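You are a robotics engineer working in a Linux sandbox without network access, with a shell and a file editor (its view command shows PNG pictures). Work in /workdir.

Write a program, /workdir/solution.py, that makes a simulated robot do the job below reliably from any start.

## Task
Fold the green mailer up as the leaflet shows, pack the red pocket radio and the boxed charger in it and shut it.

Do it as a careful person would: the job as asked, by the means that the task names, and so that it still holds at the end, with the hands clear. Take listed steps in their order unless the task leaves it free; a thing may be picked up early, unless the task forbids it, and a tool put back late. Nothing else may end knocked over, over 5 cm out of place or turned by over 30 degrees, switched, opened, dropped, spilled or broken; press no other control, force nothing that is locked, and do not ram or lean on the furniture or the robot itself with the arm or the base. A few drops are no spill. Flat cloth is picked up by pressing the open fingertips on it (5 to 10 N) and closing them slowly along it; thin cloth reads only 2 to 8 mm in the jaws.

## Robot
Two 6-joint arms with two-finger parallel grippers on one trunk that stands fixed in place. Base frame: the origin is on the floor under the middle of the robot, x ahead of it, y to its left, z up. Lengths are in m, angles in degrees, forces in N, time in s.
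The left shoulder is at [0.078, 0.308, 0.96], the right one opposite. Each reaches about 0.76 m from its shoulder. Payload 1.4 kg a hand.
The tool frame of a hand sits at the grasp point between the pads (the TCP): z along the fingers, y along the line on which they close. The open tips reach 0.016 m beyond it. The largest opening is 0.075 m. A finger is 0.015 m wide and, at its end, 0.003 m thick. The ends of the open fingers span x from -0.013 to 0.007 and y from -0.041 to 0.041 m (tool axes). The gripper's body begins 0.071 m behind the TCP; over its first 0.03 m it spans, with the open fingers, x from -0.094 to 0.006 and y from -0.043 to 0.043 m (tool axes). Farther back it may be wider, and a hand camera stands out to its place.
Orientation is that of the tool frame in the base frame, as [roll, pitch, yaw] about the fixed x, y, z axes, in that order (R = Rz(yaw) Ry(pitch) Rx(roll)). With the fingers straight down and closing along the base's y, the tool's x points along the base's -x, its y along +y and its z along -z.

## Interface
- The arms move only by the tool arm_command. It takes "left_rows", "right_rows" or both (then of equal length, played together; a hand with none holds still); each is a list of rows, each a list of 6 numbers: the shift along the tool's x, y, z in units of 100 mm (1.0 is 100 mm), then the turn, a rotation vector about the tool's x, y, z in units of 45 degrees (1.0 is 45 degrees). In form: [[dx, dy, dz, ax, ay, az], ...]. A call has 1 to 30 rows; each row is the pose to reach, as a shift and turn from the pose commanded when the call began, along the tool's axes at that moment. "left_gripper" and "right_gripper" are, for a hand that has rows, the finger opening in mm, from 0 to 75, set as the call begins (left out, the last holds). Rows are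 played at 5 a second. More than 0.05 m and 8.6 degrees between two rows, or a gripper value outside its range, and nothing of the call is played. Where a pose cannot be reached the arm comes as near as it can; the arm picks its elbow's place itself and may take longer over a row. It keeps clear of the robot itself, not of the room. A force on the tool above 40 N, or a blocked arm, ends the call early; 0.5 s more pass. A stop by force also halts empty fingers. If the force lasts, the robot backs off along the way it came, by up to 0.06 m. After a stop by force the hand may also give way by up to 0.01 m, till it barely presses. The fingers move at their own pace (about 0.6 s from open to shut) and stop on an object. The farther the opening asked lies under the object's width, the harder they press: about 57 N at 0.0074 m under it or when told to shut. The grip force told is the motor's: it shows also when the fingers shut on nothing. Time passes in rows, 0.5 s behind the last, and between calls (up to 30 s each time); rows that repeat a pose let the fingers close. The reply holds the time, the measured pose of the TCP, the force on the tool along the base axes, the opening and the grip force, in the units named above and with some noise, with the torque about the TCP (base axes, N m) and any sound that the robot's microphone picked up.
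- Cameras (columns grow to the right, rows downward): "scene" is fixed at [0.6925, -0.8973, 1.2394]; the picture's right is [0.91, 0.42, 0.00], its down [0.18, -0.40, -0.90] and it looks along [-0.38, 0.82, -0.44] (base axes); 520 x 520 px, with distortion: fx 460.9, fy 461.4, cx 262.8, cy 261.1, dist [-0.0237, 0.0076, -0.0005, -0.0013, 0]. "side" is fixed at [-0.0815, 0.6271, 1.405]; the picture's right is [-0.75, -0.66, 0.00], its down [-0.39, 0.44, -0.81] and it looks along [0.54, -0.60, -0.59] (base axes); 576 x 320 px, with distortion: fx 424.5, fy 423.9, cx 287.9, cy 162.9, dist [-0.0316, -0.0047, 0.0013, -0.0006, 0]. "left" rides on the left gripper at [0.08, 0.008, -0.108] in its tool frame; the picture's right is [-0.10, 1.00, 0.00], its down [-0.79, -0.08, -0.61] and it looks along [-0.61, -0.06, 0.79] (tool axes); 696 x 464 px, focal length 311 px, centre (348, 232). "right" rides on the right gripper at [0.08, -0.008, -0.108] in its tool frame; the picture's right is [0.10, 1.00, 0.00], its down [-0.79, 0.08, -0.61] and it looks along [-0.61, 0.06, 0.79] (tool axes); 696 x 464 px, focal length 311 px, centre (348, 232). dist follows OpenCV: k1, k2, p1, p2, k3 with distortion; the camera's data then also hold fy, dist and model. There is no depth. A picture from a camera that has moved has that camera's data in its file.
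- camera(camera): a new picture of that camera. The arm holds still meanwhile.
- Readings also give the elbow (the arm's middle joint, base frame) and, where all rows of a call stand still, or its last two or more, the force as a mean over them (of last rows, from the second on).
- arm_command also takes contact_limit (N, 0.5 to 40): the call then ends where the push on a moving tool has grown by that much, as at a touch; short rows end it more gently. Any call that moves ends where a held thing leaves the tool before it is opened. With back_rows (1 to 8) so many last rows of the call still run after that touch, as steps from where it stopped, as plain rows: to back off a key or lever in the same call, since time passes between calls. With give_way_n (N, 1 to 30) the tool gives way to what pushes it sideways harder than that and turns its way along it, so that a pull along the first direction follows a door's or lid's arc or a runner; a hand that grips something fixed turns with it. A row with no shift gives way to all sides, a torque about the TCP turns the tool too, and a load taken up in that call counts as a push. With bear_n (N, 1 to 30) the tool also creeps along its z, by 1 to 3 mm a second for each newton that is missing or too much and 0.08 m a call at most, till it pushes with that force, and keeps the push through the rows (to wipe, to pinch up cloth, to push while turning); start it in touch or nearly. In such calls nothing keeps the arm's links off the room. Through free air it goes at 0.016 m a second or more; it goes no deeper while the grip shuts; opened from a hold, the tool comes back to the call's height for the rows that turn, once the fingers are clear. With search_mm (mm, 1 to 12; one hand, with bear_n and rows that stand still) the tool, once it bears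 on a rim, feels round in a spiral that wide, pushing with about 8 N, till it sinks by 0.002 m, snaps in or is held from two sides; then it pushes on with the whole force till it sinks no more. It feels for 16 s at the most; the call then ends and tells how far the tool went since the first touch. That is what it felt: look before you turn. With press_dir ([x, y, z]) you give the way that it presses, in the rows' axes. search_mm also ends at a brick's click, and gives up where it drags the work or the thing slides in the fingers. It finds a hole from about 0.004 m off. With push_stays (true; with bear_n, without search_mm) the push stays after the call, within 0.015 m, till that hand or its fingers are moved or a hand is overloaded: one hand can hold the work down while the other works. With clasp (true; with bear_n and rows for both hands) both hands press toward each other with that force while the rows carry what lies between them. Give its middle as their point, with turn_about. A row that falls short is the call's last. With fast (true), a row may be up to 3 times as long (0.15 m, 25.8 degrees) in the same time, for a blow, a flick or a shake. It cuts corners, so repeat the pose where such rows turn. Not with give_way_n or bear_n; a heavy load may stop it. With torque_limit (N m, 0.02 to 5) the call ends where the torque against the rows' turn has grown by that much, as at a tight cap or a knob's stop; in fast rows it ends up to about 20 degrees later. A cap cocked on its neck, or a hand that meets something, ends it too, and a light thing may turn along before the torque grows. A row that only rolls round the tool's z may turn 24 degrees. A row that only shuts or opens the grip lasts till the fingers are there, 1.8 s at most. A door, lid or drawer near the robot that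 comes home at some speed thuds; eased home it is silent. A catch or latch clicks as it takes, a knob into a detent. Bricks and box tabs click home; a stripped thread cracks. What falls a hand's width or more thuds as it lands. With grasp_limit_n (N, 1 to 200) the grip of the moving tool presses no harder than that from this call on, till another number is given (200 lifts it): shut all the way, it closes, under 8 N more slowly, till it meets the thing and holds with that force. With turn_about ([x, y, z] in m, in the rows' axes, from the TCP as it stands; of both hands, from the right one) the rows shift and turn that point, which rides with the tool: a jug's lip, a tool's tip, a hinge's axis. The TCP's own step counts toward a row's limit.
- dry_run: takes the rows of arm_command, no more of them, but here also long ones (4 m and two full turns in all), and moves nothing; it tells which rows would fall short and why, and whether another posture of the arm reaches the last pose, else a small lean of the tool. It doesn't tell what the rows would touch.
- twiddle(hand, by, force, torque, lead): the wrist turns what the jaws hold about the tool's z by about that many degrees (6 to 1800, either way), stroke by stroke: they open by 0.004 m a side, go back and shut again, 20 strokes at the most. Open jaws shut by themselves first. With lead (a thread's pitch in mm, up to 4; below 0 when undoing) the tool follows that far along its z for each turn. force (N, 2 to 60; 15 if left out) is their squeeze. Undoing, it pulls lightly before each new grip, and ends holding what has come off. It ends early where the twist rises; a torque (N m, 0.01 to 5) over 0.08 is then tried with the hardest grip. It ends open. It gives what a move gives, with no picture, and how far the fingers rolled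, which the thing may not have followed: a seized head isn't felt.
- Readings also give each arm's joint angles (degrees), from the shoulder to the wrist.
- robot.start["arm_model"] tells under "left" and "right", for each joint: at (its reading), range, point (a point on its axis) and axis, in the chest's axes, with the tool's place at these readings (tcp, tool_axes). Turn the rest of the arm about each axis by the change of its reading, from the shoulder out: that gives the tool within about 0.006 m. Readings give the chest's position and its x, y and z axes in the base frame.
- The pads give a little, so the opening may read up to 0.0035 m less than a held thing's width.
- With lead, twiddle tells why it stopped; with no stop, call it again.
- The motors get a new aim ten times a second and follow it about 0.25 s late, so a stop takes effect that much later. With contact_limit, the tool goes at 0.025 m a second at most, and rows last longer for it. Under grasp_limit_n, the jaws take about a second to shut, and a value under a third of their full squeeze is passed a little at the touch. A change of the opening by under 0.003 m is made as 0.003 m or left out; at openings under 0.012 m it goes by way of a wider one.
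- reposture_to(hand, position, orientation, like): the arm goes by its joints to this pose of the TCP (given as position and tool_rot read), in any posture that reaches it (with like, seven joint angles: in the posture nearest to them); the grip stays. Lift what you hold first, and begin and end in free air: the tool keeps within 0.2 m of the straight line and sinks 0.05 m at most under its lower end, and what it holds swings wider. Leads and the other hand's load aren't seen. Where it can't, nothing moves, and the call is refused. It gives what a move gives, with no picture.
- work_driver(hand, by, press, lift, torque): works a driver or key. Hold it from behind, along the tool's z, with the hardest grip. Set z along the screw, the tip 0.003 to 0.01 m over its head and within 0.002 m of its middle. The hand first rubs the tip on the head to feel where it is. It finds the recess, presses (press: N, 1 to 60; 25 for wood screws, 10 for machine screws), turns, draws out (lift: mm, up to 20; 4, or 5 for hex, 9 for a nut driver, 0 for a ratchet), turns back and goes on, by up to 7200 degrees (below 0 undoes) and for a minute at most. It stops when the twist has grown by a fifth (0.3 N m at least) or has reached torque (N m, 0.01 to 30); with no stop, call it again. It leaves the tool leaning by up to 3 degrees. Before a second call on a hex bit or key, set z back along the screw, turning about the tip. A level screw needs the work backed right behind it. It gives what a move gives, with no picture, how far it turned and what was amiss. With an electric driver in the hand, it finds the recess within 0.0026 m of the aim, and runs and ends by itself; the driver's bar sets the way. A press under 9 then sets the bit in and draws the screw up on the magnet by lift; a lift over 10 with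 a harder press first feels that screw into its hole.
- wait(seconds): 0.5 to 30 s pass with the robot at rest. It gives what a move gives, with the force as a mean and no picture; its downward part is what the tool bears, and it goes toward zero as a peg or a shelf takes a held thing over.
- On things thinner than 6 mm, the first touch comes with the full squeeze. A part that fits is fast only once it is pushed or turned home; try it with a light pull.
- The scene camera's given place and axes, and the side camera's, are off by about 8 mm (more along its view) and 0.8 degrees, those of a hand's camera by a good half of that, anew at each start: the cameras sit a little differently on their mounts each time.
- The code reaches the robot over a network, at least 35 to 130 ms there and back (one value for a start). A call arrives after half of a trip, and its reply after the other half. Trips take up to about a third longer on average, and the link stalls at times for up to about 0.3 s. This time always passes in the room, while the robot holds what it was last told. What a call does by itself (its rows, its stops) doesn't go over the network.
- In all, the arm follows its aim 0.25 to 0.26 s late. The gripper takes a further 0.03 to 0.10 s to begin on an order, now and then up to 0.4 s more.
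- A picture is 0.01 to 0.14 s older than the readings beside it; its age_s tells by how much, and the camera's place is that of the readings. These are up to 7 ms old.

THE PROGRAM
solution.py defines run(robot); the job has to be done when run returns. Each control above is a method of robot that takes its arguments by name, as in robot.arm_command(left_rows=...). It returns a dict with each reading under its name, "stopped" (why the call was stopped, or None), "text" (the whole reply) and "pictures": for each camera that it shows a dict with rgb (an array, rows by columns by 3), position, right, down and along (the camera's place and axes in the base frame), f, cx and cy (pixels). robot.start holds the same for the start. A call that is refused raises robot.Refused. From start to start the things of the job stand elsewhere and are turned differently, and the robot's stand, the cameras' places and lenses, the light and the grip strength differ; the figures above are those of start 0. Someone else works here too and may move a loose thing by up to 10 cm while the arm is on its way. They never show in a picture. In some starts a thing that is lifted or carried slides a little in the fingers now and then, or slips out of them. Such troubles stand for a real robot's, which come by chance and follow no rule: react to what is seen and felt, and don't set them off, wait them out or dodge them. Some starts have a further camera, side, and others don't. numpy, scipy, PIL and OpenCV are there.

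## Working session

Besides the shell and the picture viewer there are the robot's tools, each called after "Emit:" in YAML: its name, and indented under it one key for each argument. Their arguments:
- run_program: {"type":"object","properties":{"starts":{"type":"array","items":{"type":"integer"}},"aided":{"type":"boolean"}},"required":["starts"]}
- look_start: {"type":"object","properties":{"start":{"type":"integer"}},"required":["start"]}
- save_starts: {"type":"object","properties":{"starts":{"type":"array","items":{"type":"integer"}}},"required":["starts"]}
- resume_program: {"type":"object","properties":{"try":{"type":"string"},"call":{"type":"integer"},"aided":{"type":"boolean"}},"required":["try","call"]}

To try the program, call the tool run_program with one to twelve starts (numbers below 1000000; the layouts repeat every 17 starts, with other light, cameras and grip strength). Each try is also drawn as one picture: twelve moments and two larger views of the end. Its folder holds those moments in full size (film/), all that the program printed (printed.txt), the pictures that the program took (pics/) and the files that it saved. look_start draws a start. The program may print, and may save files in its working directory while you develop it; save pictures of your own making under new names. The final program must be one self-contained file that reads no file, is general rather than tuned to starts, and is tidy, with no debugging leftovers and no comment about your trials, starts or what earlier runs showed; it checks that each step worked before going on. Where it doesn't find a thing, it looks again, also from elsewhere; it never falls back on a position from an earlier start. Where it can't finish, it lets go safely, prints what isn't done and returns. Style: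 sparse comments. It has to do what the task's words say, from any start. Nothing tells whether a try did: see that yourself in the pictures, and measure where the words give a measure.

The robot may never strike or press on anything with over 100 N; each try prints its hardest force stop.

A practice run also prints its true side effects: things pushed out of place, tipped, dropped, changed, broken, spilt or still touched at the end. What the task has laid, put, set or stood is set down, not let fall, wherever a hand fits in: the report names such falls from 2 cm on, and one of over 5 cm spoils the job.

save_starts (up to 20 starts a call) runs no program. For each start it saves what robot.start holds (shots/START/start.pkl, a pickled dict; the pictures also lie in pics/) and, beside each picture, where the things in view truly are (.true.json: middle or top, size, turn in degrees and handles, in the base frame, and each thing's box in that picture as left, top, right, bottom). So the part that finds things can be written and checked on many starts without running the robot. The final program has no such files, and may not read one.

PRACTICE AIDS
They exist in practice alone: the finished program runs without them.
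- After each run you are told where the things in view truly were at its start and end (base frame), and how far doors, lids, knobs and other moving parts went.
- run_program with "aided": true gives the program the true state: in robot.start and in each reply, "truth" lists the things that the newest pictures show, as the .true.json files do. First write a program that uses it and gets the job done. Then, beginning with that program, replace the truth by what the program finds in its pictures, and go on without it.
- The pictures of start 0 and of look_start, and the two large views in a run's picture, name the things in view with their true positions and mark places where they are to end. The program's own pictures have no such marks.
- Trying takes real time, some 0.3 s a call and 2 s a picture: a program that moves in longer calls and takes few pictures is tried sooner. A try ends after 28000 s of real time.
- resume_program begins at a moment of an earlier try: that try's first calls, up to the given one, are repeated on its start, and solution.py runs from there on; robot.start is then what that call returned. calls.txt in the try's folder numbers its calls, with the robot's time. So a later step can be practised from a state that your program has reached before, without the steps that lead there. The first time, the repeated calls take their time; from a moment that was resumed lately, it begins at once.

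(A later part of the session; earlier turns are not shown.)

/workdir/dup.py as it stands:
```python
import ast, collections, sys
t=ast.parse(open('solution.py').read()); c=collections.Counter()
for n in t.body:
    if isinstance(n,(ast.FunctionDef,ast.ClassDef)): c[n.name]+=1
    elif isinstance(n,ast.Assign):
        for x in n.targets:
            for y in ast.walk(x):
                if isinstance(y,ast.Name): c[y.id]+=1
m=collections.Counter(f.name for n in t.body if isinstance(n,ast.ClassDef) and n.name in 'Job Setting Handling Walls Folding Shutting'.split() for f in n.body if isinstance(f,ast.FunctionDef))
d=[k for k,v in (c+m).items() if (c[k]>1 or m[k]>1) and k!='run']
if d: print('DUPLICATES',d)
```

```bash
cd /workdir && wc -l src/*.py && cat dev.sh && cat src/shut.py
```

```text
   193 src/arm.py
   121 src/calib.py
    86 src/card.py
   194 src/devx.py
   246 src/job.py
   146 src/kin.py
    24 src/main.py
   177 src/scene.py
   233 src/see.py
   298 src/setting.py
   163 src/shut.py
   202 src/steps.py
    99 src/walls.py
    20 src/x1.py
    23 src/x10.py
     7 src/x11.py
     5 src/x12.py
    15 src/x13.py
    31 src/x2.py
    58 src/x3.py
    29 src/x4.py
    15 src/x5.py
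    13 src/x6.py
    11 src/x7.py
    10 src/x8.py
    18 src/x9.py
    11 src/y1.py
  2448 total
#!/bin/bash
# dev.sh FIRST LAST [checkpoint] [extra file]: development build
cd /workdir; cat src/{kin,card,arm,see,scene,calib,job,setting,walls,steps,shut,main,devx}.py > solution.py
echo "FIRST, LAST, RESUME = $1, $2, '$3'" >> solution.py; [ -n "$4" ] && cat src/$4.py >> solution.py; python3 -m py_compile solution.py
python3 dup.py


def upright(hand, tilt):
    """Tool axes that close across the lid, tilted in from this hand's side, the camera outermost."""
    return sided(hand, 180, tilt, 0)


class Shutting(Folding):
    def stow(self, level, tilt):
        """Set the held item down in the box, its underside at a level; the hand leans away from the lid."""
        hand, item, _ = self.held
        s, R = -SIDE[hand], turn((1, 0, 0), 11) @ upright(hand, tilt)
        spot = vec(-s * 10, 9, level + item.size[2] - GRIP_DEPTH + item.size[1] * 0.095)
        over = lambda height: spot + height * turn((1, 0, 0), 11)[:, 2]
        beside = self.at(upright(hand, tilt), s * 200, -25, 45)
        for way in (self.way(hand, self.arms[hand].aim(), beside), [self.at(R, s * 185, -35, 100), self.at(R, -s * 10, -20, 100)]):
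            self.rig.move({hand: way}, speed=0.025)
            if self.has_dropped():
                self.rig.move({hand: self.at(R, s * 185, -35, 120)}, {hand: 75}, grasp_limit_n=200)
                return
        lead = self.sweep(hand, [(R, over(height), np.zeros(3)) for height in (65, 50, 25, 8, -1)])
        item.place, self.held = self.mailer.place @ pose(p=mm(*spot[:2], 0)), None
        self.rig.move({}, {hand: item.size[1] + 5}, rest=2)
        self.rig.move({hand: [self.at(R, *(over(height) + lead * (1, 1, 0))) for height in (12, 30, 70)]}, speed=0.008)
        self.rig.move({hand: [self.at(R, 0, -35, 100), self.at(R, s * 70, -35, 115)]}, {hand: 75}, rest=1, grasp_limit_n=200)

    def bring(self, item, level):
        self.travel(PARKED, 75)
        while (grasp := self.pick_up(item))[1] not in PLAIN_TILTS:
            self.put_aside(np.linalg.norm(GRID - self.mailer.place[:3, 3], axis=-1) < 0.22)
        self.stow(level, grasp[1])

    def in_box(self, item, level):
        """Whether the item is seen in the box; a poorer likeness will do where it was set down there."""
        def shows(hands):
            likeness = best_match(item.top, [self.rig.look(hand) for hand in hands], apply(self.mailer.place, mm(0, 0, level + item.size[2])), 0.06)[0]
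            log(self, f'{item.name} in box {likeness:.2f}')  #D
            return likeness > (0.36 if gap(item.place, self.mailer.place)[0] < 0.02 else item.LIKENESS)

        found = shows([min(HANDS, key=lambda hand: gap(self.arms[hand].aim(), self.mailer.place)[0])])
        self.check_place()
        if found or shows(HANDS):
            item.place = self.mailer.place
            return True
        self.travel(PARKED)
        self.seek(item)
        return False

    def pack(self):
        level = CARD
        for item in self.items:
            self.repeat(lambda: self.bring(item, level), lambda: self.in_box(item, level), f'the {item.name} does not get into the mailer', 4)
            level += item.size[2]

    def tuck_grip(self, hand, lid, tuck, down=0.0):
        point, _ = self.spot('tuck', {'back': 90, 'lid': lid, 'tuck': tuck}, -SIDE[hand] * 5, 224)
        return self.leaning(hand, turn((1, 0, 0), max(0, lid + tuck)) @ upright(hand, 20), point, -down * UP)

    def hold_tuck(self, hand):
        folds = self.mailer.folds
        T = self.tuck_grip(hand, folds['lid'] + folds['back'] - 90, folds['tuck'])
        over = T @ pose(p=mm(0, 0, -55))
        front = pose(p=self.mailer.place[:3, :3] @ mm(-SIDE[hand] * 20, -70, 0)) @ over
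        self.rig.move({hand: [front, over]}, {hand: 50}, grasp_limit_n=200)
        self.rig.move({hand: T}, speed=0.012, rest=1)
        self.clamp(hand, 40)
        self.rig.move({hand: self.tuck_grip(hand, -4, 4, 7)}, speed=0.008, rest=1)

    def leave_tuck(self, hand, tuck):
        T = self.tuck_grip(hand, 0, tuck)
        self.rig.move({hand: T}, speed=0.01, spin=5, rest=1)
        self.rig.move({}, {hand: 30}, rest=2, grasp_limit_n=200)
        over = T @ pose(p=mm(0, 0, -55))
        self.rig.move({hand: [over, pose(p=self.mailer.place[:3, :3] @ mm(-SIDE[hand] * 50, -60 * (tuck < 30), 0)) @ over]}, speed=0.02)

    def wing(self, hand):
        s, name = -SIDE[hand], f'{hand} wing'

        def step(angle, force):
            hold = [np.interp(angle, (0, 60, 110, 165), column) for column in ((175, 165, 140, 120), (55, 55, 55, 55), (265, 255, 230, 210))]
            point, normal = self.spot(name, {'back': 90, 'lid': -4, name: angle}, s * 119, 166)
            return sided(hand, *hold), point - 7 * normal, force * normal

        aside = pose(p=self.mailer.place[:3, :3] @ mm(s * 50, -10, 10))
        first = self.leaning(hand, *step(-25, 0))
        self.rig.move({hand: [pose(p=self.mailer.place[:3, :3] @ mm(0, -90, 0)) @ aside @ first, aside @ first, first]}, {hand: 0})
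        self.sweep(hand, [step(*a) for a in ((0, 2), (20, 4), (40, 3.5), (65, 3), (90, 3), (115, 3), (140, 3.8), (160, 4.5), (169, 5), (171, 5))])
        self.mailer = self.mailer.changed({name: 89})
        back = [self.leaning(hand, *step(angle, 0)) for angle in (140, 115, 90, 65)]
        self.rig.move({hand: back + [pose(p=self.mailer.place[:3, :3] @ mm(s * 60, -50, 10)) @ back[-1]]}, speed=0.02)

    def fold_tuck(self, hand):
        self.rig.move({hand: [self.tuck_grip(hand, -5, angle, 5) for angle in range(12, 83, 10)]}, speed=0.008, spin=4, rest=2)
        self.rig.move({hand: [self.tuck_grip(hand, -5, angle, 3) for angle in (70, 55)]}, speed=0.008, spin=4)
        self.mailer = self.mailer.changed({'tuck': 42})
        self.leave_tuck(hand, 40)

    def shut(self, front, rear):
        """One hand bends the tuck in and leads it behind the front wall while the other lowers the lid."""
        def on_lid(lid, force):
            point, normal = self.spot('lid', {'back': 89, 'lid': lid}, -SIDE[rear] * 12, 109.3 + np.interp(lid, (10, 40), (56, 38)))
            return sided(rear, 178, 52, 268), point - np.interp(lid, (0, 90), (7, 4)) * normal, force * normal

        def on_tuck(lid, tuck, force, reach=41):
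            point, normal = self.spot('tuck', {'back': 90, 'lid': lid, 'tuck': tuck}, -SIDE[front] * 4, 209.3 + reach)
            return sided(front, 135, np.interp(lid, (0, 40), (60, 43)), 45), point - 5.5 * normal, force * normal

        R = sided(front, 135, 71, 45)
        flank = mm(-4, -8 * np.sign(R[2, 1]), -2)
        rim = lambda tuck: self.spot('tuck', {'back': 90, 'tuck': tuck}, -SIDE[front] * 16, 260.3)[0] + 1.5 * UP
        self.rig.move({front: [self.at(R, *(rim(40) + shift), flank) for shift in (vec(-SIDE[front] * 90, -50, 25), 25 * UP, 3 * UP)]}, {front: 0})
        self.sweep(front, [(R, rim(tuck), -force * UP) for tuck, force in ((52, 2), (68, 3), (84, 4))], flank)
        lead = {front: self.sweep(front, [on_tuck(0, tuck, 5.3) for tuck in (90, 99, 108, 114)])}
        first = self.leaning(rear, *on_lid(-8, 0))
        aside = pose(p=self.mailer.place[:3, :3] @ mm(-SIDE[rear] * 120, 0, 0))
        self.rig.move({rear: [aside @ first, first]}, {rear: 0})
        lead[rear] = np.zeros(3)
        for lid, tuck, reach, press in ((5, 114, 41, 2), (17, 114, 41, 4.3), (29, 114, 41, 5.3), (39, 114, 41, 6), (47, 114, 41, 6.5), (54, 114, 41, 6.5),
                                        (60, 114, 40, 7), (66, 111, 31, 8), (73, 106, 19, 8.5)):
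            steps = {front: on_tuck(lid, tuck, 5.3, reach), rear: on_lid(lid, press)}
            self.rig.move({hand: self.leaning(hand, R, point + lead[hand], force) for hand, (R, point, force) in steps.items()}, speed=0.008, rest=1)
            for hand, gain in ((front, 0.7 * (lid < 60)), (rear, 0.3)):
                lead[hand] = np.clip(lead[hand] + gain * (steps[hand][1] - self.tip_at(hand)), -12, 12)
        R, point, _ = steps[front]
        self.rig.move({front: [self.at(R, *(point + (0, -16, 4))), self.at(sided(front, 140, 35, 40), -SIDE[front] * 110, -70, 110)]}, speed=0.015)
        self.unpin(rear, 0.04)
        self.retire(front)
        R = sided(rear, 160, 30, 340)
        self.rig.move({rear: [self.at(R, 0, -34, 105), self.at(R, 0, -34, 62), self.leaning(rear, R, (0, -34, 60), -7 * UP)]}, speed=0.012, rest=3)
        self.unpin(rear)

    def fold_wing(self, hand):
        """The other hand holds the lid by its tuck, and folds that after the second wing."""
        self.retire(*HANDS)
        self.hold_tuck(other(hand))
        self.wing(hand)
        if hand == 'left':
            self.leave_tuck('right', 0)
        else:
            self.fold_tuck('left')

    def flaps_reach(self, least):
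        self.check_place(doubts={'lid': 5, 'tuck': 10} | dict.fromkeys(least, 20), view=self.lid_view)
        return all(self.mailer.folds[name] >= angle for name, angle in least.items())

    def fold_flaps(self):
        self.flaps_reach({})
        self.repeat(lambda: self.fold_wing('left'), lambda: self.flaps_reach({'left wing': 76}), 'the left wing does not stay folded')
        self.repeat(lambda: self.fold_wing('right'), lambda: self.flaps_reach({'right wing': 76, 'tuck': 22}),
                    'the right wing and the tuck do not stay folded')

    def shut_lid(self):
        def step():
            self.retire(*HANDS)
            self.shut('left', 'right')
            self.mailer = self.mailer.changed(dict.fromkeys(('back', 'lid', 'tuck', 'left wing', 'right wing'), 90))

        def is_shut():
            self.overlook({'lid': 20, 'tuck': 20}, self.lid_view)
            return self.mailer.folds['lid'] > 84 and self.mailer.folds['tuck'] > 75

        self.repeat(step, is_shut, 'the lid does not shut', 1)
        self.travel(PARKED)
```

```bash
cd /workdir && cat src/main.py && cat src/walls.py
```

```text
def stages(job):
    return [('finding the things', job.look_around), ('clearing room', job.clear_table), ('placing the blank', job.set_up),
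            ('the front and back walls', job.stand_walls), ('the ears', job.fold_ears),
            ('the left side wall', lambda: job.lock_side('left')), ('the right side wall', lambda: job.lock_side('right')),
            ('packing', job.pack), ('the wings and the tuck', job.fold_flaps), ('shutting the lid', job.shut_lid)]


def run(robot):
    job = Shutting(robot)
    todo = stages(job)
    try:
        while todo:
            todo[0][1]()
            todo.pop(0)
    except (Trouble, robot.Refused) as trouble:
        print(f'Stopped: {trouble}. Not done: {", ".join(name for name, _ in todo)}.')
        try:
            if job.held:
                job.set_down()
            job.withdraw()
        except (Trouble, robot.Refused) as trouble:
            print(f'The hands could not be drawn clear: {trouble}.')


class Walls(Handling):
    """The front and back walls are folded with the lid to the robot's right: the left hand is at the front, the right at the lid."""
    FRONT, BACK = Arc(20, -51.4, -90), Arc(0, 51.4, 90)

    def under(self, hand, angle, reach, tilt, force=0.0):
        arc = self.FRONT if hand == 'left' else self.BACK
        return self.leaning(hand, *arc.push(slanted(arc.inward, tilt, 0), angle, reach, force))

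    def stand_off(self, inside=False):
        """Hold both hands clear, the right one behind the lid or over the base."""
        right = self.at(slanted(180, 15, 0), 40, -40, 110) if inside else self.at(slanted(-90, 22, 0), 10, 215, 170)
        self.travel({'left': self.at(slanted(105, 24, 0), 5, -185, 135), 'right': right}, 75)

    def break_creases(self):
        """Bend the blank at the back wall's foot, then at the front wall's, so that fingers fit under both."""
        self.pin('right', slanted(-90, 45, 0), 20, 75, 20)
        if self.mailer.folds['back'] < 6:
            self.lift_edge('left', Arc(20, 51.4, -90), 160.8, slanted(90, 5, 0),
                           ((0, 10, 0), (7, 10.1, 0), (15, 10.3, -0.2), (24, 10.1, -1.8), (33, 9.7, -3.3), (44, 9.1, -5)))
        self.rig.move({'left': [self.at(slanted(90, 30, 0), 20, -135, 70), self.under('left', 6, 85, 58)]}, {'left': 0})
        self.rig.move({'left': [self.under('left', 4, reach, 58) for reach in (70, 46)]}, speed=0.015)
        self.unpin('right', 0.06)
        self.pin('right', slanted(-90, 30, 0), 20, 5, 20, above=70)
        self.rig.move({'left': [self.under('left', angle, 48, 58, force) for angle, force in ((15, 5), (30, 6), (45, 5))]}, speed=0.008, rest=1)
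        self.rig.move({'left': [self.under('left', 20, 48, 58), self.under('left', 15, 80, 58), self.at(slanted(90, 56, 0), 0, -110, 60)]})
        self.unpin('right', 0.10)
        self.mailer = self.mailer.changed({'front': 18, 'base': 10, 'back': 0})

    def back_wall(self):
        go = lambda *steps, speed=0.008: self.rig.move({'right': [self.under('right', *step) for step in steps]}, speed=speed, rest=1)
        self.pin('left', slanted(90, 55, 0), 0, -25, 18, above=45)
        low = np.clip(self.mailer.folds['back'] - 9, 4, 8)
        self.rig.move({'right': [self.at(slanted(-90, 30, 0), 0, 275, 140), self.under('right', low + 3, 245, 58)]}, {'right': 0})
        go((low, 228, 58), (low, 185, 58), speed=0.03)
        go((15, 180, 65, 1), (30, 150, 72, 1.5), (45, 100, 70, 2.5), speed=0.012)
        go((60, 60, 62, 4), (75, 46, 55, 5), (90, 46, 45, 5))
        go((110, 46, 30, 5), (135, 46, 20, 5))
        T = self.arms['left'].true()
        self.rig.move({'left': [T, raised(T, 0.005), self.at(slanted(90, 55, 0), 0, -110, 32), self.at(slanted(90, 50, 0), 0, -200, 50)]})
        for step in ((148, 45, 10, 10), (155, 45, 5, 15), (158, 45, 5, 20)):
            go(step)
        go((145, 46, 10, 5), (120, 46, 25, 2), (90, 46, 45), (60, 60, 50), (50, 150, 35), speed=0.02)
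        self.mailer = self.mailer.changed({'back': 80, 'left back ear': -8, 'right back ear': -8})

    def front_wall(self):
        over, R = slanted(180, 22, 0), slanted(90, 57, 0)
        self.rig.move({'right': [self.at(over, 0, 150 if self.tip_at('right')[1] > 60 else -15, 235), self.at(over, -20, -15, 235)]})
        self.pin('right', slanted(240, 10, 0), -22, 10, 20, above=150)
        self.rig.move({'left': [self.at(slanted(90, 45, 0), 22, -135, 50), self.under('left', 6, 80, 58)]}, {'left': 0})
        self.rig.move({'left': self.under('left', 6, 46, 58)}, speed=0.015)
        self.sweep('left', [self.FRONT.push(R, angle, 48, min(6, angle / 7)) for angle in (20, 35, 50, 65, 80, 95, 110, 122, 134)])
        self.sweep('left', [self.FRONT.push(R, angle, 48, force) for angle, force in ((143, 10), (148, 15), (150, 16))])
        self.rig.move({'left': [self.under('left', *step) for step in ((135, 46, 52, 3), (100, 46, 55, 1), (60, 55, 50), (55, 120, 40))]}, speed=0.02)
        self.unpin('right', 0.10)
        self.mailer = self.mailer.changed({'front': 80, 'left front ear': -8, 'right front ear': -8})

    def carry(self, way):
        """Draw the mailer over the table by its front wall."""
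        point, _ = self.spot('front', {}, 30, -79)
        R = turn((1, 0, 0), 90 - self.mailer.folds['front']) @ slanted(180, 18, 0)
        self.travel({'right': self.at(R, *(point - 70 * R[:, 2])), 'left': PARKED['left']}, 30)
        self.rig.move({'right': self.at(R, *point)}, speed=0.02)
        self.clamp('right', 20)
        grip = inv(self.mailer.place) @ self.arms['right'].true()
        self.rig.move({'right': [place @ grip for place in way]}, spin=5, rest=2)
        place = self.arms['right'].true() @ inv(grip)
        self.mailer = self.mailer.changed(place=on_table(*place[:2, 3], yaw_of(place)))
        self.rig.move({}, {'right': 30}, rest=3, grasp_limit_n=200)
        self.rig.move({'right': self.at(R, *(point - 70 * R[:, 2]))})

    def walls_reach(self, least, doubt, inside=False):
        self.stand_off(inside)
        doubts = {'base': 6, 'lid': 6} | dict.fromkeys(least, doubt)
        if not self.observe(doubts):
            self.overlook(doubts)
            self.stand_off(inside)
        self.mailer = self.mailer.changed({'base': 0, 'back': self.mailer.folds['base'] + self.mailer.folds['back']})
        return all(self.mailer.folds[name] >= angle for name, angle in least.items())

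    def stand_walls(self):
        self.stand_off()
        self.repeat(self.break_creases, lambda: self.walls_reach({'front': 8, 'back': 6}, 10), 'the creases of the front and back walls do not bend')
        self.repeat(self.back_wall, lambda: self.walls_reach({'back': 68}, 20), 'the back wall does not stay up')
        self.repeat(self.front_wall, lambda: self.walls_reach({'front': 66}, 20, True), 'the front wall does not stay up')
        self.attempt(lambda: self.carry(self.turning_way()))
        self.check_place(0.015, 5)

    def check_place(self, shift=0.025, angle=7, **viewpoint):
        """Look at the mailer, and draw it back to its working place if it has strayed."""
        for _ in range(4):
            self.overlook(**viewpoint)
            if np.all(np.less(gap(self.mailer.place, self.second), (shift, angle))):
                return
            turned = abs(wrap(yaw_of(self.mailer.place) - yaw_of(self.second))) > 45
            way = self.turning_way()[3:] if turned else [blend(self.mailer.place, self.second, s) for s in (0.33, 0.67, 1)]
            self.attempt(lambda: self.carry(way))
        raise Trouble('the mailer cannot be brought to where both hands reach it')
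```

```bash
cd /workdir && cat src/job.py && cat src/setting.py
```

```text
def bearing_from(hand, point):
    return np.degrees(np.arctan2(point[1] - 0.3 * SIDE[hand], point[0] - 0.06))


def with_tip(R, point, tip=TIP):
    return pose(R, point - R @ tip)


def raised(T, height):
    return pose(p=height * UP) @ T


def hovering(hand, point, z):
    toward = bearing_from(hand, point)
    return with_tip(slanted(toward, 24, toward + 180), vec(*point[:2], z))


def pad(opening, side):
    """End of one finger's pad, in tool axes."""
    return mm(1, side * opening / 2, 16)


class Job:
    def __init__(self, robot):
        self.rig = Rig(robot)
        self.arms = self.rig.arms
        self.mailer = self.table = self.held = None
        self.stand = Stand(3, 3, 0)
        self.items = job_items()

    def room(self, hand, poses):
        """The least clearance at these poses: from the joints' ends, the robot's beam, the stand and upright card."""
        card = self.mailer.rim()
        card, least = card[card[:, 2] > TABLE + 0.025], 1.0
        for T in poses:
            least = min(least, 0.005 * self.arms[hand].slack(T))
            if least < 0:
                break
            pts = apply(T, HULL_POINTS)
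            x, _, z = np.vstack([pts, apply(self.arms[hand].reading_for(T), HULL_POINTS)]).T
            beam = np.maximum(x - 0.14, np.abs(z - 0.885) - 0.045)
            inside = (apply(inv(T), card) @ HULL_PLANES[:, :3].T + HULL_PLANES[:, 3]).max(1)
            least = min(least, beam.min(), self.stand.clearance(pts).min(), inside.min(initial=1))
        return least

    def way(self, hand, A, B):
        """Poses on the straight line from A to B that turn as the joints would."""
        arm = self.arms[hand]
        q0, q1 = (inverse(hand, arm.reading_for(T)) for T in (A, B))
        return [pose(arm.true(forward(hand, q0 + s * (q1 - q0))[0])[:3, :3], A[:3, 3] + s * (B[:3, 3] - A[:3, 3]))
                for s in np.linspace(0, 1, 7)[1:-1]] + [B]

    def route(self, hand, T):
        """The straight way to a pose, or else the detour with most room."""
        here = self.arms[hand].aim()
        best = self.way(hand, here, T)
        score = lambda poses: min(0.01, self.room(hand, poses[:-1]))
        detours = [[pose(p=(0.06, 0, 0.02)) @ best[2]], [raised(best[2], 0.08)], [PARKED[hand]]]
        detours += [[hovering(hand, P[:3, 3], z) for P in (here, T)] for z in (0.92, 0.99)]
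        for vias in detours:
            if score(best) < 0.01 and min(map(self.arms[hand].slack, vias)) > 2:
                best = max(best, [P for A, B in zip([here, *vias], [*vias, T]) for P in self.way(hand, A, B)], key=score)
        if score(best) < 0.003: log(self, f'TIGHT route {hand} {score(best):.3f}')  #D
        return best

    def travel(self, goals, opening=None):
        grips = None if opening is None else dict.fromkeys(goals, opening)
        self.rig.move({hand: self.route(hand, T) for hand, T in goals.items()}, grips, speed=0.04, spin=7.5, rest=2)
        astray = [hand for hand in goals if self.arms[hand].lag() > 1.4]
        if astray: log(self, f'ASTRAY {astray} {[self.arms[h].lag() for h in astray]}')  #D
        self.rig.mend(astray, astray)

    def at(self, R, x, y, z, tip=TIP):
        """Tool pose from axes and a fingertip's place (mm) in the mailer's frame."""
        return self.mailer.place @ with_tip(R, mm(x, y, z), tip)

    def leaning(self, hand, R, point, force, tip=TIP):
        return self.arms[hand].pushing(self.at(R, *point, tip), self.mailer.place[:3, :3] @ force, tip)

    def tip_at(self, hand, tip=TIP):
        return 1000 * apply(inv(self.mailer.place) @ self.arms[hand].true(), tip)

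    def pin(self, hand, R, x, y, force=12.0, opening=0, above=90):
        """Hold the card down on the table."""
        self.rig.move({hand: self.at(R, x, y, above)}, {hand: opening})
        self.rig.move({hand: [self.at(R, x, y, 10), self.at(R, x, y, 3), self.at(R, x, y, 0),
                              self.leaning(hand, R, (x, y, CARD), -force * UP)]}, speed=0.02, spin=4, rest=1)

    def unpin(self, hand, height=0.08):
        T = self.arms[hand].true()
        self.rig.move({hand: [T, raised(T, 0.008), raised(T, height)]}, speed=0.02, spin=4)

    def drag(self, tracks, force=6.0):
        """Press each hand's shut fingertips on something and draw it along a track of poses."""
        down, along, ends = {}, {}, {}
        for hand, poses in tracks.items():
            arm, track = self.arms[hand], np.array([apply(T, TIP) for T in poses])
            ways = [d / (np.linalg.norm(d) + 0.0005) for d in np.gradient(track, axis=0)]
            down[hand] = [raised(poses[0], h) for h in (0.01, 0.002, -0.001)] + [arm.pushing(poses[0], -force * UP)]
            along[hand] = [arm.pushing(T, force * (0.55 * way - UP)) for T, way in zip(poses, ways)]
            ends[hand] = track[-1] + 0.005 * ways[-1]
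        self.travel({hand: raised(poses[0], 0.08) for hand, poses in tracks.items()}, 0)
        self.rig.move(down, speed=0.02, spin=4, rest=1)
        self.rig.move(along, speed=0.02, spin=4, rest=1)
        short = {hand: np.clip((end - apply(self.arms[hand].true(), TIP)) * (1, 1, 0), -0.025, 0.025) for hand, end in ends.items()}
        self.rig.move({hand: pose(p=short[hand]) @ along[hand][-1] for hand in tracks}, speed=0.01, rest=1)
        ends = {hand: self.arms[hand].true() for hand in tracks}
        self.rig.move({hand: [T, raised(T, 0.008), raised(T, 0.09)] for hand, T in ends.items()}, speed=0.02, spin=4)

    def withdraw(self):
        """Let go of the card and back both hands out along their fingers."""
        self.rig.move({}, {hand: min(75, self.rig.width(hand) + 20) for hand in HANDS}, rest=3, grasp_limit_n=200)
        for hand, arm in self.arms.items():
            T = arm.true()
            back = raised(T @ pose(p=mm(0, 0, -35)), 0.003)
            way = [T, back, raised(back, max(0.0, TABLE + 0.13 - back[2, 3]))]
            self.rig.move({hand: [W for W in way if arm.slack(W) > 0] or [T]}, speed=0.015, spin=4)

    def lift_edge(self, hand, arc, reach, R, stages):
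        """Swing a flat flap up by the grip of a finger pad on its edge; a stage is an angle, a push inward and one upward."""
        tip, inward = pad(46, np.sign(R[:, 1] @ arc.out(0))), -arc.out(0)
        start, level = arc.point(0, reach + 10) * (1, 1, 0), inward * inward
        for _ in range(4):
            self.rig.move({hand: self.at(R, *(start + 40 * UP), tip)}, {hand: 46})
            self.rig.move({hand: [self.at(R, *(start + 5 * UP), tip), self.leaning(hand, R, start, -3 * UP, tip)]}, speed=0.015, rest=1)
            line = start * (1 - level) + self.tip_at(hand, tip)[2] * UP
            for push in (2.0, 3.2, 4.4, 7.2, 10):
                here = line + level * self.tip_at(hand, tip)
                if (arc.origin - here) @ inward < reach - 10:
                    break
                self.rig.move({hand: self.leaning(hand, R, here + inward, push * inward - 2 * UP, tip)}, speed=0.005, rest=1)
                log(self, f'push {push} floor {line[2]:.1f} {self.tip_at(hand, tip)} other {self.tip_at(hand, tip * (1, -1, 1))[2]:.1f}')  #D
            here = self.tip_at(hand, tip)
            radius = (arc.origin - here) @ inward
            way = [(here + radius * (inward + arc.out(angle)), push * inward + lift * UP) for angle, push, lift in stages]
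            if abs(radius - reach) < 7:
                self.rig.move({hand: [self.leaning(hand, R, *step, tip) for step in way]}, speed=0.004, rest=1)
            slip = (self.tip_at(hand, tip) - way[-1][0]) @ inward
            log(self, f'lift r{radius:.0f} slip{slip:.0f}')  #D
            T = self.arms[hand].true()
            self.rig.move({hand: [T, pose(p=self.mailer.place[:3, :3] @ (0.005 * UP - 0.03 * inward)) @ T]})
            if abs(radius - reach) < 7 and slip < 12:
                return
        raise Mishap('a flap could not be lifted')

    def sweep(self, hand, steps, tip=TIP):
        """Lead a fingertip through steps of axes, place and force, making up for its lag."""
        lead = np.zeros(3)
        for R, point, force in steps:
            self.rig.move({hand: self.leaning(hand, R, point + lead, force, tip)}, speed=0.008, rest=1)
            lead = np.clip(lead + 0.8 * (point - self.tip_at(hand, tip)), -20, 20)
        return lead

    def spot(self, panel, folds, x, y):
        """A point of a folded panel (mm) and the normal of its inner face, in the mailer's frame."""
        T = self.mailer.changed(folds, np.eye(4)).frames()[panel]
        return 1000 * apply(T, mm(x, y, 0)), T[:3, 2]

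    def observe(self, doubts=None, hands=HANDS):
        """Update the mailer's place and creases from the hands' cameras; tells whether they fit the pictures."""
        if 'DRY' in globals(): return True  #D
        doubts = {name: 3 for name, angle in self.mailer.folds.items() if angle} | (doubts or {})
        views = [self.rig.look(hand) for hand in hands]
        sighting = Sighting(views, self.mailer, self.stand)
        mailer = refine(sighting.search(self.mailer, doubts), views, doubts)
        fits = sighting.mismatch(mailer) < 0.15
        seen(self, mailer, doubts, sighting, views)  #D
        if fits:
            self.mailer = mailer
        return fits

    def box_view(self, hand, farther, middle=(0, -20, 30)):
        target = apply(self.mailer.place, mm(*middle)) + (0, SIDE[hand] * (0.08 + farther), 0)
        toward = bearing_from(hand, target)
        poses = [viewing(target - back * heading(toward), slanted(toward, 12, toward + 180), distance + farther)
                 for back in (0, 0.05, 0.1, 0.18) for distance in (0.3, 0.36, 0.42)]
        return max(poses, key=lambda T: min(0.015, self.room(hand, [T])))

    def blank_view(self, hand, farther):
        return self.box_view(hand, farther, (0, 35, 0))

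    def lid_view(self, hand, farther):
        target = apply(self.mailer.place, mm(0, 25, 85))
        toward = bearing_from(hand, target) - 10 * SIDE[hand]
        return viewing(target, slanted(toward, 32, toward + 180), 0.37 + farther) @ about(mm(80, 0, -108), (0, 1, 0), -9)

    def overlook(self, doubts=None, view=None):
        """Look at the mailer from both sides."""
        for farther in (0, 0.06, 0.03):
            self.attempt(lambda: self.travel({hand: (view or self.box_view)(hand, farther) for hand in HANDS}, 75))
            if self.observe(doubts):
                return
            doubts = dict.fromkeys(list(PANELS)[1:], 15)
        raise Trouble('the mailer is not seen in the shape that it should have')

    def clamp(self, hand, force):
        self.rig.move({}, {hand: 0}, rest=5, grasp_limit_n=force)
        if not 1.1 < self.rig.width(hand) < 7:
            raise Mishap('the fingers missed the card')

    def attempt(self, step):
        try:
            step()
        except Mishap as mishap:
            log(self, f'MISHAP {str(mishap)[:70]}')  #D
            self.withdraw()

    def repeat(self, step, check, what, tries=3):
        """Do a step till a check finds it done."""
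        for _ in range(tries):
            self.attempt(step)
            if check():
                return
            log(self, 'AGAIN ' + what)  #D
        raise Trouble(what)


def sided(hand, toward, tilt, camera):
    """Tool axes given for the right hand, mirrored for the left."""
    return slanted(toward, tilt, camera) if hand == 'right' else slanted(180 - toward, tilt, 180 - camera)


def other(hand):
    return 'left' if hand == 'right' else 'right'


class Arc:
    """The swing of a flap about its crease, in the mailer's frame (mm)."""

    def __init__(self, x, y, outward):
        self.origin, self.outward, self.inward = vec(x, y, CARD / 2), outward, outward + 180

    def out(self, angle):
        return np.cos(np.radians(angle)) * heading(self.outward) + np.sin(np.radians(angle)) * UP

    def up(self, angle):
        return self.out(angle + 90)

    def point(self, angle, reach):
        return self.origin + reach * self.out(angle)

    def push(self, R, angle, reach, force=0.0):
        """The step that puts the shut fingertips on the flap's outer face."""
        return R, self.point(angle, reach) - (CARD / 2 + 3) * self.up(angle) * min(1, angle / 30), force * self.up(angle)


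PIVOT = pose(p=mm(0, 35, 0))
SPOTS = [(s * x, y) for s in (1, -1) for x, y in ((190, 0), (125, 0), (112, 78), (112, -76), (50, -85), (50, 25), (100, 160), (45, 235))]
OVERVIEW = (((0.22, 0.42, 0.95), 3, 0), ((0.27, 0.54, 0.99), 14, -35), ((0.33, 0.36, 1.02), 20, 0), ((0.30, 0.2, 0.99), 14, 45))


class Setting(Job):
    """Finds the things and brings the blank to where both hands can work on it."""

    def overview(self):
        views = []
        for (x, y, z), tilt, toward in OVERVIEW:
            self.rig.move({hand: pose(slanted(s * toward, tilt, 180 + s * toward), (x, s * y, z)) for hand, s in SIDE.items()},
                          dict.fromkeys(HANDS, 75), speed=0.04, rest=2)
            views += [self.rig.look(hand) for hand in HANDS]
        self.rig.move(PARKED, speed=0.04)
        return views

    def look_around(self):
        for hand in HANDS:
            self.rig.settle(hand)
        self.rig.move(PARKED)
        self.calibration = Calibration(self.rig)
        for _ in range(3):
            views = self.overview()
            place = self.calibration.survey(find_blank(views + [self.rig.look('scene')])[0], 5)
            if place is not None:
                break
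        else:
            raise Trouble('the blank does not lie still')
        for view in views:
            self.rig.locate(view)
        views += self.calibration.views
        self.mailer = Mailer(place)
        self.table = Table(views, self.mailer)
        self.stand = find_stand(views, self.mailer) or self.stand
        self.choose_places()
        report(self, views); pickle.dump((views, self.mailer), open('views.pkl', 'wb'))  #D
        for item in self.items:
            if not item.find(views, self.top()):
                self.seek(item)
            report_item(self, item)  #D

    def top(self):
        return (self.table.margin(GRID) > 0.02) & (self.stand.clearance(GRID) > 0.01)

    def choose_places(self):
        """Where the front and back walls are folded, where the rest is, and where the blank has room to turn."""
        foot = apply(self.stand.place, vec((0, 0, 0), (0, 0.1, 0)))[:, 0].mean()
        x = max(np.clip(foot - 0.11, 0.335, 0.38), min(self.table.near + 0.075, 0.39))
        ys = np.arange(-0.02, -0.2, -0.01)
        y = max(ys[:6], key=lambda y: min(0.03, self.stand.clearance(Mailer(on_table(x, y, 180)).rim()).min()))
        self.first, self.second = on_table(x, y, 180), on_table(np.clip(x, 0.35, 0.38), -0.03, -90)
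        self.turning = max((vec(max(x, 0.355), w, TABLE) for w in ys[ys <= y]), key=lambda p: min(0.26, self.stand.clearance(p)))

    def stroke(self, place):
        """The places that the blank passes in its next slide, or None where it has arrived."""
        shift, angle = gap(place, self.first)
        if shift < 0.012 and angle < 4:
            return None
        here, goal = place @ PIVOT, self.first @ PIVOT
        share = wrap(yaw_of(goal) - yaw_of(here)) / max(1, np.ceil(angle / 45))
        aims = [(goal[:3, 3], share)] * bool(angle <= 45) + [(self.turning, share * part) for part in (1, 0.5, 0)]
        ways = []
        for point, rotation in aims:
            shift = (point - here[:3, 3]) * min(1, 0.14 / (np.linalg.norm(point - here[:3, 3]) + 1e-9))
            ways.append([on_table(*(here[:3, 3] + s * shift)[:2], yaw_of(here) + s * rotation) @ inv(PIVOT) for s in np.linspace(0, 1, 9)])
        clearance = lambda P: self.stand.clearance(self.mailer.changed(place=P).rim()).min()
        enough = min(0.022, clearance(place) - 0.002)
        return max(ways, key=lambda way: min(enough, *map(clearance, way)))

    def finger_track(self, hand, points, holds=((24, 180), (38, 180))):
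        """Poses that lead shut fingertips along some points, in the first hold with room enough, or None."""
        toward = bearing_from(hand, points[len(points) // 2])
        for tilt, camera in holds:
            poses = [with_tip(slanted(toward, tilt, toward + camera), p) for p in points]
            if self.room(hand, [*poses[::4], raised(poses[0], 0.08), raised(poses[-1], 0.09)]) > 0.022:
                return poses
        return None

    def tracks(self, way):
        """For both hands, tracks on two far-apart spots of the blank, or None."""
        options = {hand: [] for hand in HANDS}
        for spot in SPOTS:
            points = np.array([apply(P, mm(*spot, 2)) for P in way])
            for hand in HANDS:
                poses = self.table.margin(points).min() > 0.025 and self.finger_track(hand, points)
                if poses:
                    options[hand].append((points, poses))
        best, tracks = 0.15, None
        for (a, left), (b, right) in product(options['left'], options['right']):
            apart = (a - b)[:, 1].min()
            if (score := min(apart, 0.6 - apart) + 0.1 * min(0, left[4][2, 2] * right[4][2, 2] - 0.8)) > best:
                best, tracks = score, {'left': left, 'right': right}
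        return tracks

    def place_blank(self):
        for _ in range(14):
            way = self.stroke(self.mailer.place)
            if way is None:
                return
            tracks = self.tracks(way) or self.tracks(way := way[:5])
            if tracks is None:
                raise Trouble('the blank lies out of reach')
            self.attempt(lambda: self.drag(tracks))
            self.mailer = self.mailer.changed(place=way[-1])
            self.overlook(view=self.blank_view)
        raise Trouble('the blank does not slide where it should')

    def set_up(self):
        for _ in range(3):
            self.place_blank()
            self.travel(PARKED, 75)
            place = self.calibration.survey(self.mailer.place, 3)
            if place is not None:
                self.mailer = Mailer(place)
                report(self)  #D
                return
            self.overlook(view=self.blank_view)
        raise Trouble('the blank does not lie still')

    def turning_way(self):
        """The places that the mailer passes from the first working place to the second."""
        stops = [self.first, on_table(*self.turning[:2], 195), on_table(*self.turning[:2], 255), self.second]
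        return [blend(A, B, s) for A, B, n in zip(stops, stops[1:], (2, 4, 2)) for s in np.arange(1, n + 1) / n]


def gripping(place, item, flip, tilt):
    """The tool pose that takes an item across its width, the fingertips tilted along its length."""
    camera = yaw_of(place) + flip
    return with_tip(slanted(camera + 180, tilt, camera), place[:3, 3] + mm(0, 0, item.size[2] - GRIP_DEPTH))


def backed(T, distance):
    return T @ pose(p=(0, 0, -distance))


GRIP_DEPTH = 11
PLAIN_TILTS, ALL_TILTS = (0, 10), (0, 10, -10, 20, -20, 28, -28, 35, -35)


class Handling(Setting):
    """Picks the items up and sets them down."""

    def grasp(self, item, place, tilts):
        """The hand, pose and tilt for taking an item at a place, or None."""
        for tilt in tilts:
            options = [(hand, gripping(place, item, flip, tilt)) for hand in HANDS for flip in (0, 180) if SIDE[hand] * place[1, 3] > -0.1]
            rooms = [self.room(hand, [T, backed(T, 0.09), raised(T, 0.04)]) for hand, T in options]
            if max(rooms) > 0.02:
                return *options[int(np.argmax(rooms))], tilt
        return None

    def views_of(self, point, count):
        """Pictures of a point from directions far apart."""
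        hand = 'left' if point[1] > self.second[1, 3] else 'right'
        toward, views = bearing_from(hand, point), []
        for swing, tilt, distance in ((-50, 12, 0.28), (50, 12, 0.28), (0, 22, 0.32), (0, 5, 0.3), (-25, 20, 0.36), (25, 20, 0.36), (0, 30, 0.42)):
            T = viewing(point, slanted(toward + swing, tilt, toward + swing + 180), distance)
            if len(views) < count and self.room(hand, [T]) > 0.02:
                self.travel({hand: T}, 75)
                views.append(self.rig.look(hand))
        return views

    def seek(self, item):
        """Find an item anew: round its last place, then all over the table."""
        views = [] if item.place is None else self.views_of(item.place[:3, 3], 3)
        if views and item.find(views, self.top()):
            return
        for y, x in product((0.2, 0.42, -0.2, -0.42, 0.0), (0.13, 0.32)):
            self.travel(PARKED)
            views += self.views_of(vec(self.table.near + x, y, TABLE), 2)
            if views and item.find(views, self.top()):
                return
        raise Trouble(f'the {item.name} is not to be seen')

    def tow(self, item):
        """Draw an item that no grasp reaches toward the nearer arm."""
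        hand = 'left' if item.place[1, 3] > self.second[1, 3] else 'right'
        home = vec(max(0.36, self.table.near + 0.08), SIDE[hand] * 0.36, TABLE)
        way = unit(home - item.place[:3, 3])
        reach = 1 / np.max(np.abs(way @ item.place[:3, :2]) / (item.size[:2] / 2000 - 0.014))
        start = item.place[:3, 3] + reach * way + mm(0, 0, item.size[2])
        poses = self.finger_track(hand, [start + s * way for s in np.linspace(0, 0.08, 9)], product((24, 38, 52), (90, -90)))
        if poses is None:
            raise Trouble(f'the {item.name} lies out of reach')
        self.drag({hand: poses}, 4.0)
        item.place = pose(p=0.08 * way) @ item.place
        self.seek(item)

    def holds(self, hand, item):
        return abs(self.rig.width(hand) - item.size[1]) < 6

    def pick_up(self, item):
        """Take an item and lift it a little; gives the hand and its tilt."""
        for _ in range(8):
            grasp = self.grasp(item, item.place, ALL_TILTS)
            if grasp is None:
                self.tow(item)
                continue
            (hand, T, tilt), expected = grasp, item.place
            self.travel({other(hand): PARKED[other(hand)], hand: backed(T, 0.09)}, 75)
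            if not item.find([self.rig.look(hand)], self.top()) or gap(expected, item.place)[0] > 0.012:
                self.seek(item)
                self.travel({hand: backed(T, 0.09)})
            report_item(self, item)  #D
            shift, angle = gap(expected, item.place)
            if shift > 0.012 or angle > 8:
                continue
            T = item.place @ inv(expected) @ T
            self.rig.move({hand: backed(T, 0.03)}, speed=0.02, rest=1)
            lag = pose(p=T[:3, 3] - backed(self.arms[hand].true(), -0.03)[:3, 3])
            self.rig.move({hand: lag @ T}, speed=0.008, rest=2)
            if self.arms[hand].true()[2, 3] < T[2, 3] + 0.005:
                self.rig.move({}, {hand: 0}, rest=7, grasp_limit_n=12)
                self.rig.lost_at = None
                self.held = hand, item, inv(self.arms[hand].true()) @ item.place
                if self.holds(hand, item):
                    self.rig.move({hand: raised(T, 0.035)}, speed=0.012, rest=1)
                if self.holds(hand, item):
                    return hand, tilt
            log(self, f'MISSED {item.name} w{self.rig.width(hand):.1f} dz{1000 * (self.arms[hand].true()[2, 3] - T[2, 3]):.1f}')  #D
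            self.let_go(hand)
            self.seek(item)
        raise Trouble(f'the {item.name} could not be picked up')

    def let_go(self, hand):
        self.held = None
        self.rig.move({}, {hand: 75}, rest=3, grasp_limit_n=200)
        self.rig.move({hand: backed(self.arms[hand].aim(), 0.08)}, speed=0.02)

    def has_dropped(self):
        """Whether the held item is gone from the fingers; if so, its place is a guess."""
        hand, item, grip = self.held
        if self.holds(hand, item):
            return False
        place = (self.rig.lost_at or {hand: self.arms[hand].true()})[hand] @ grip
        item.place, self.held = on_table(*place[:2, 3], yaw_of(place)), None
        log(self, f'DROPPED {item.name}')  #D
        return True

    def put_aside(self, area):
        """Set the held item down at the nearest place outside an area at which an upright hand can take it."""
        hand, item, grip = self.held
        here, distance = self.arms[hand].aim(), distance_from(area)
        others = [thing.place[:3, 3] for thing in self.items if thing is not item]
        points = GRID[::3, ::3][self.table.margin(GRID[::3, ::3]) > 0.06]
        points = points[(np.linalg.norm(points - (0.06, SIDE[hand] * 0.3, TABLE), axis=1) < 0.45) & (np.linalg.norm(points - others[0], axis=1) > 0.17)]
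        points = points[np.argsort(np.linalg.norm(points - item.place[:3, 3], axis=1))]
        for point, swing in product(points, (0, 180, 35, 215, -35, 145, 90, -90)):
            place = on_table(*point[:2], bearing_from(hand, point) + swing)
            T = place @ inv(grip)
            if (item.apart(distance, place) > 0.035 and self.table.margin(item.corners(place)).min() > 0.025 and self.room(hand, [T, backed(T, 0.08)]) > 0.025
                    and self.grasp(item, place, (0,)) and self.room(hand, way := self.way(hand, here, raised(T, 0.035))) > 0.015):
                break
        else:
            self.set_down()
            raise Trouble(f'there is no room to put the {item.name} aside')
        self.rig.move({hand: way}, speed=0.025, rest=1)
        if self.has_dropped():
            self.rig.move({hand: backed(way[-1], 0.06)}, {hand: 75}, grasp_limit_n=200)
            self.seek(item)
        else:
            self.set_down()

    def set_down(self):
        """Lower the held item onto the table right below it."""
        hand, item, grip = self.held
        place = self.arms[hand].true() @ grip
        self.rig.move({hand: raised(self.arms[hand].aim(), TABLE - 0.001 - place[2, 3])}, speed=0.008, rest=2)
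        place = self.arms[hand].true() @ grip
        item.place = on_table(*place[:2, 3], yaw_of(place))
        self.let_go(hand)

    def working_area(self):
        """The cells that the blank, and the hands at their lowest, will pass over."""
        places = [self.mailer.place]
        while len(places) < 100 and (way := self.stroke(places[-1])):
            places += way[2::2]
        polygons = [pts for P in places for pts in Mailer(P).corners()]
        polygons += [pts for P in self.turning_way() for pts in Mailer(P, {'front': 70, 'back': 70}).corners()]
        for P, x, y in ((self.first, (-110, 40), (-250, 300)), (self.second, (-320, 320), (-120, 130))):
            polygons.append(apply(P, [mm(x[i], y[j], 0) for i, j in ((0, 0), (1, 0), (1, 1), (0, 1))]))
        return footprint(polygons)

    def clear_table(self):
        area = self.working_area()
        for item in self.items:
            for _ in range(4):
                if item.apart(distance_from(area), item.place) > 0.018:
                    break
                self.pick_up(item)
                self.put_aside(area)
            else:
                raise Trouble(f'the {item.name} could not be put out of the way')
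        self.travel(PARKED, 75)
        self.overlook(view=self.blank_view)
```

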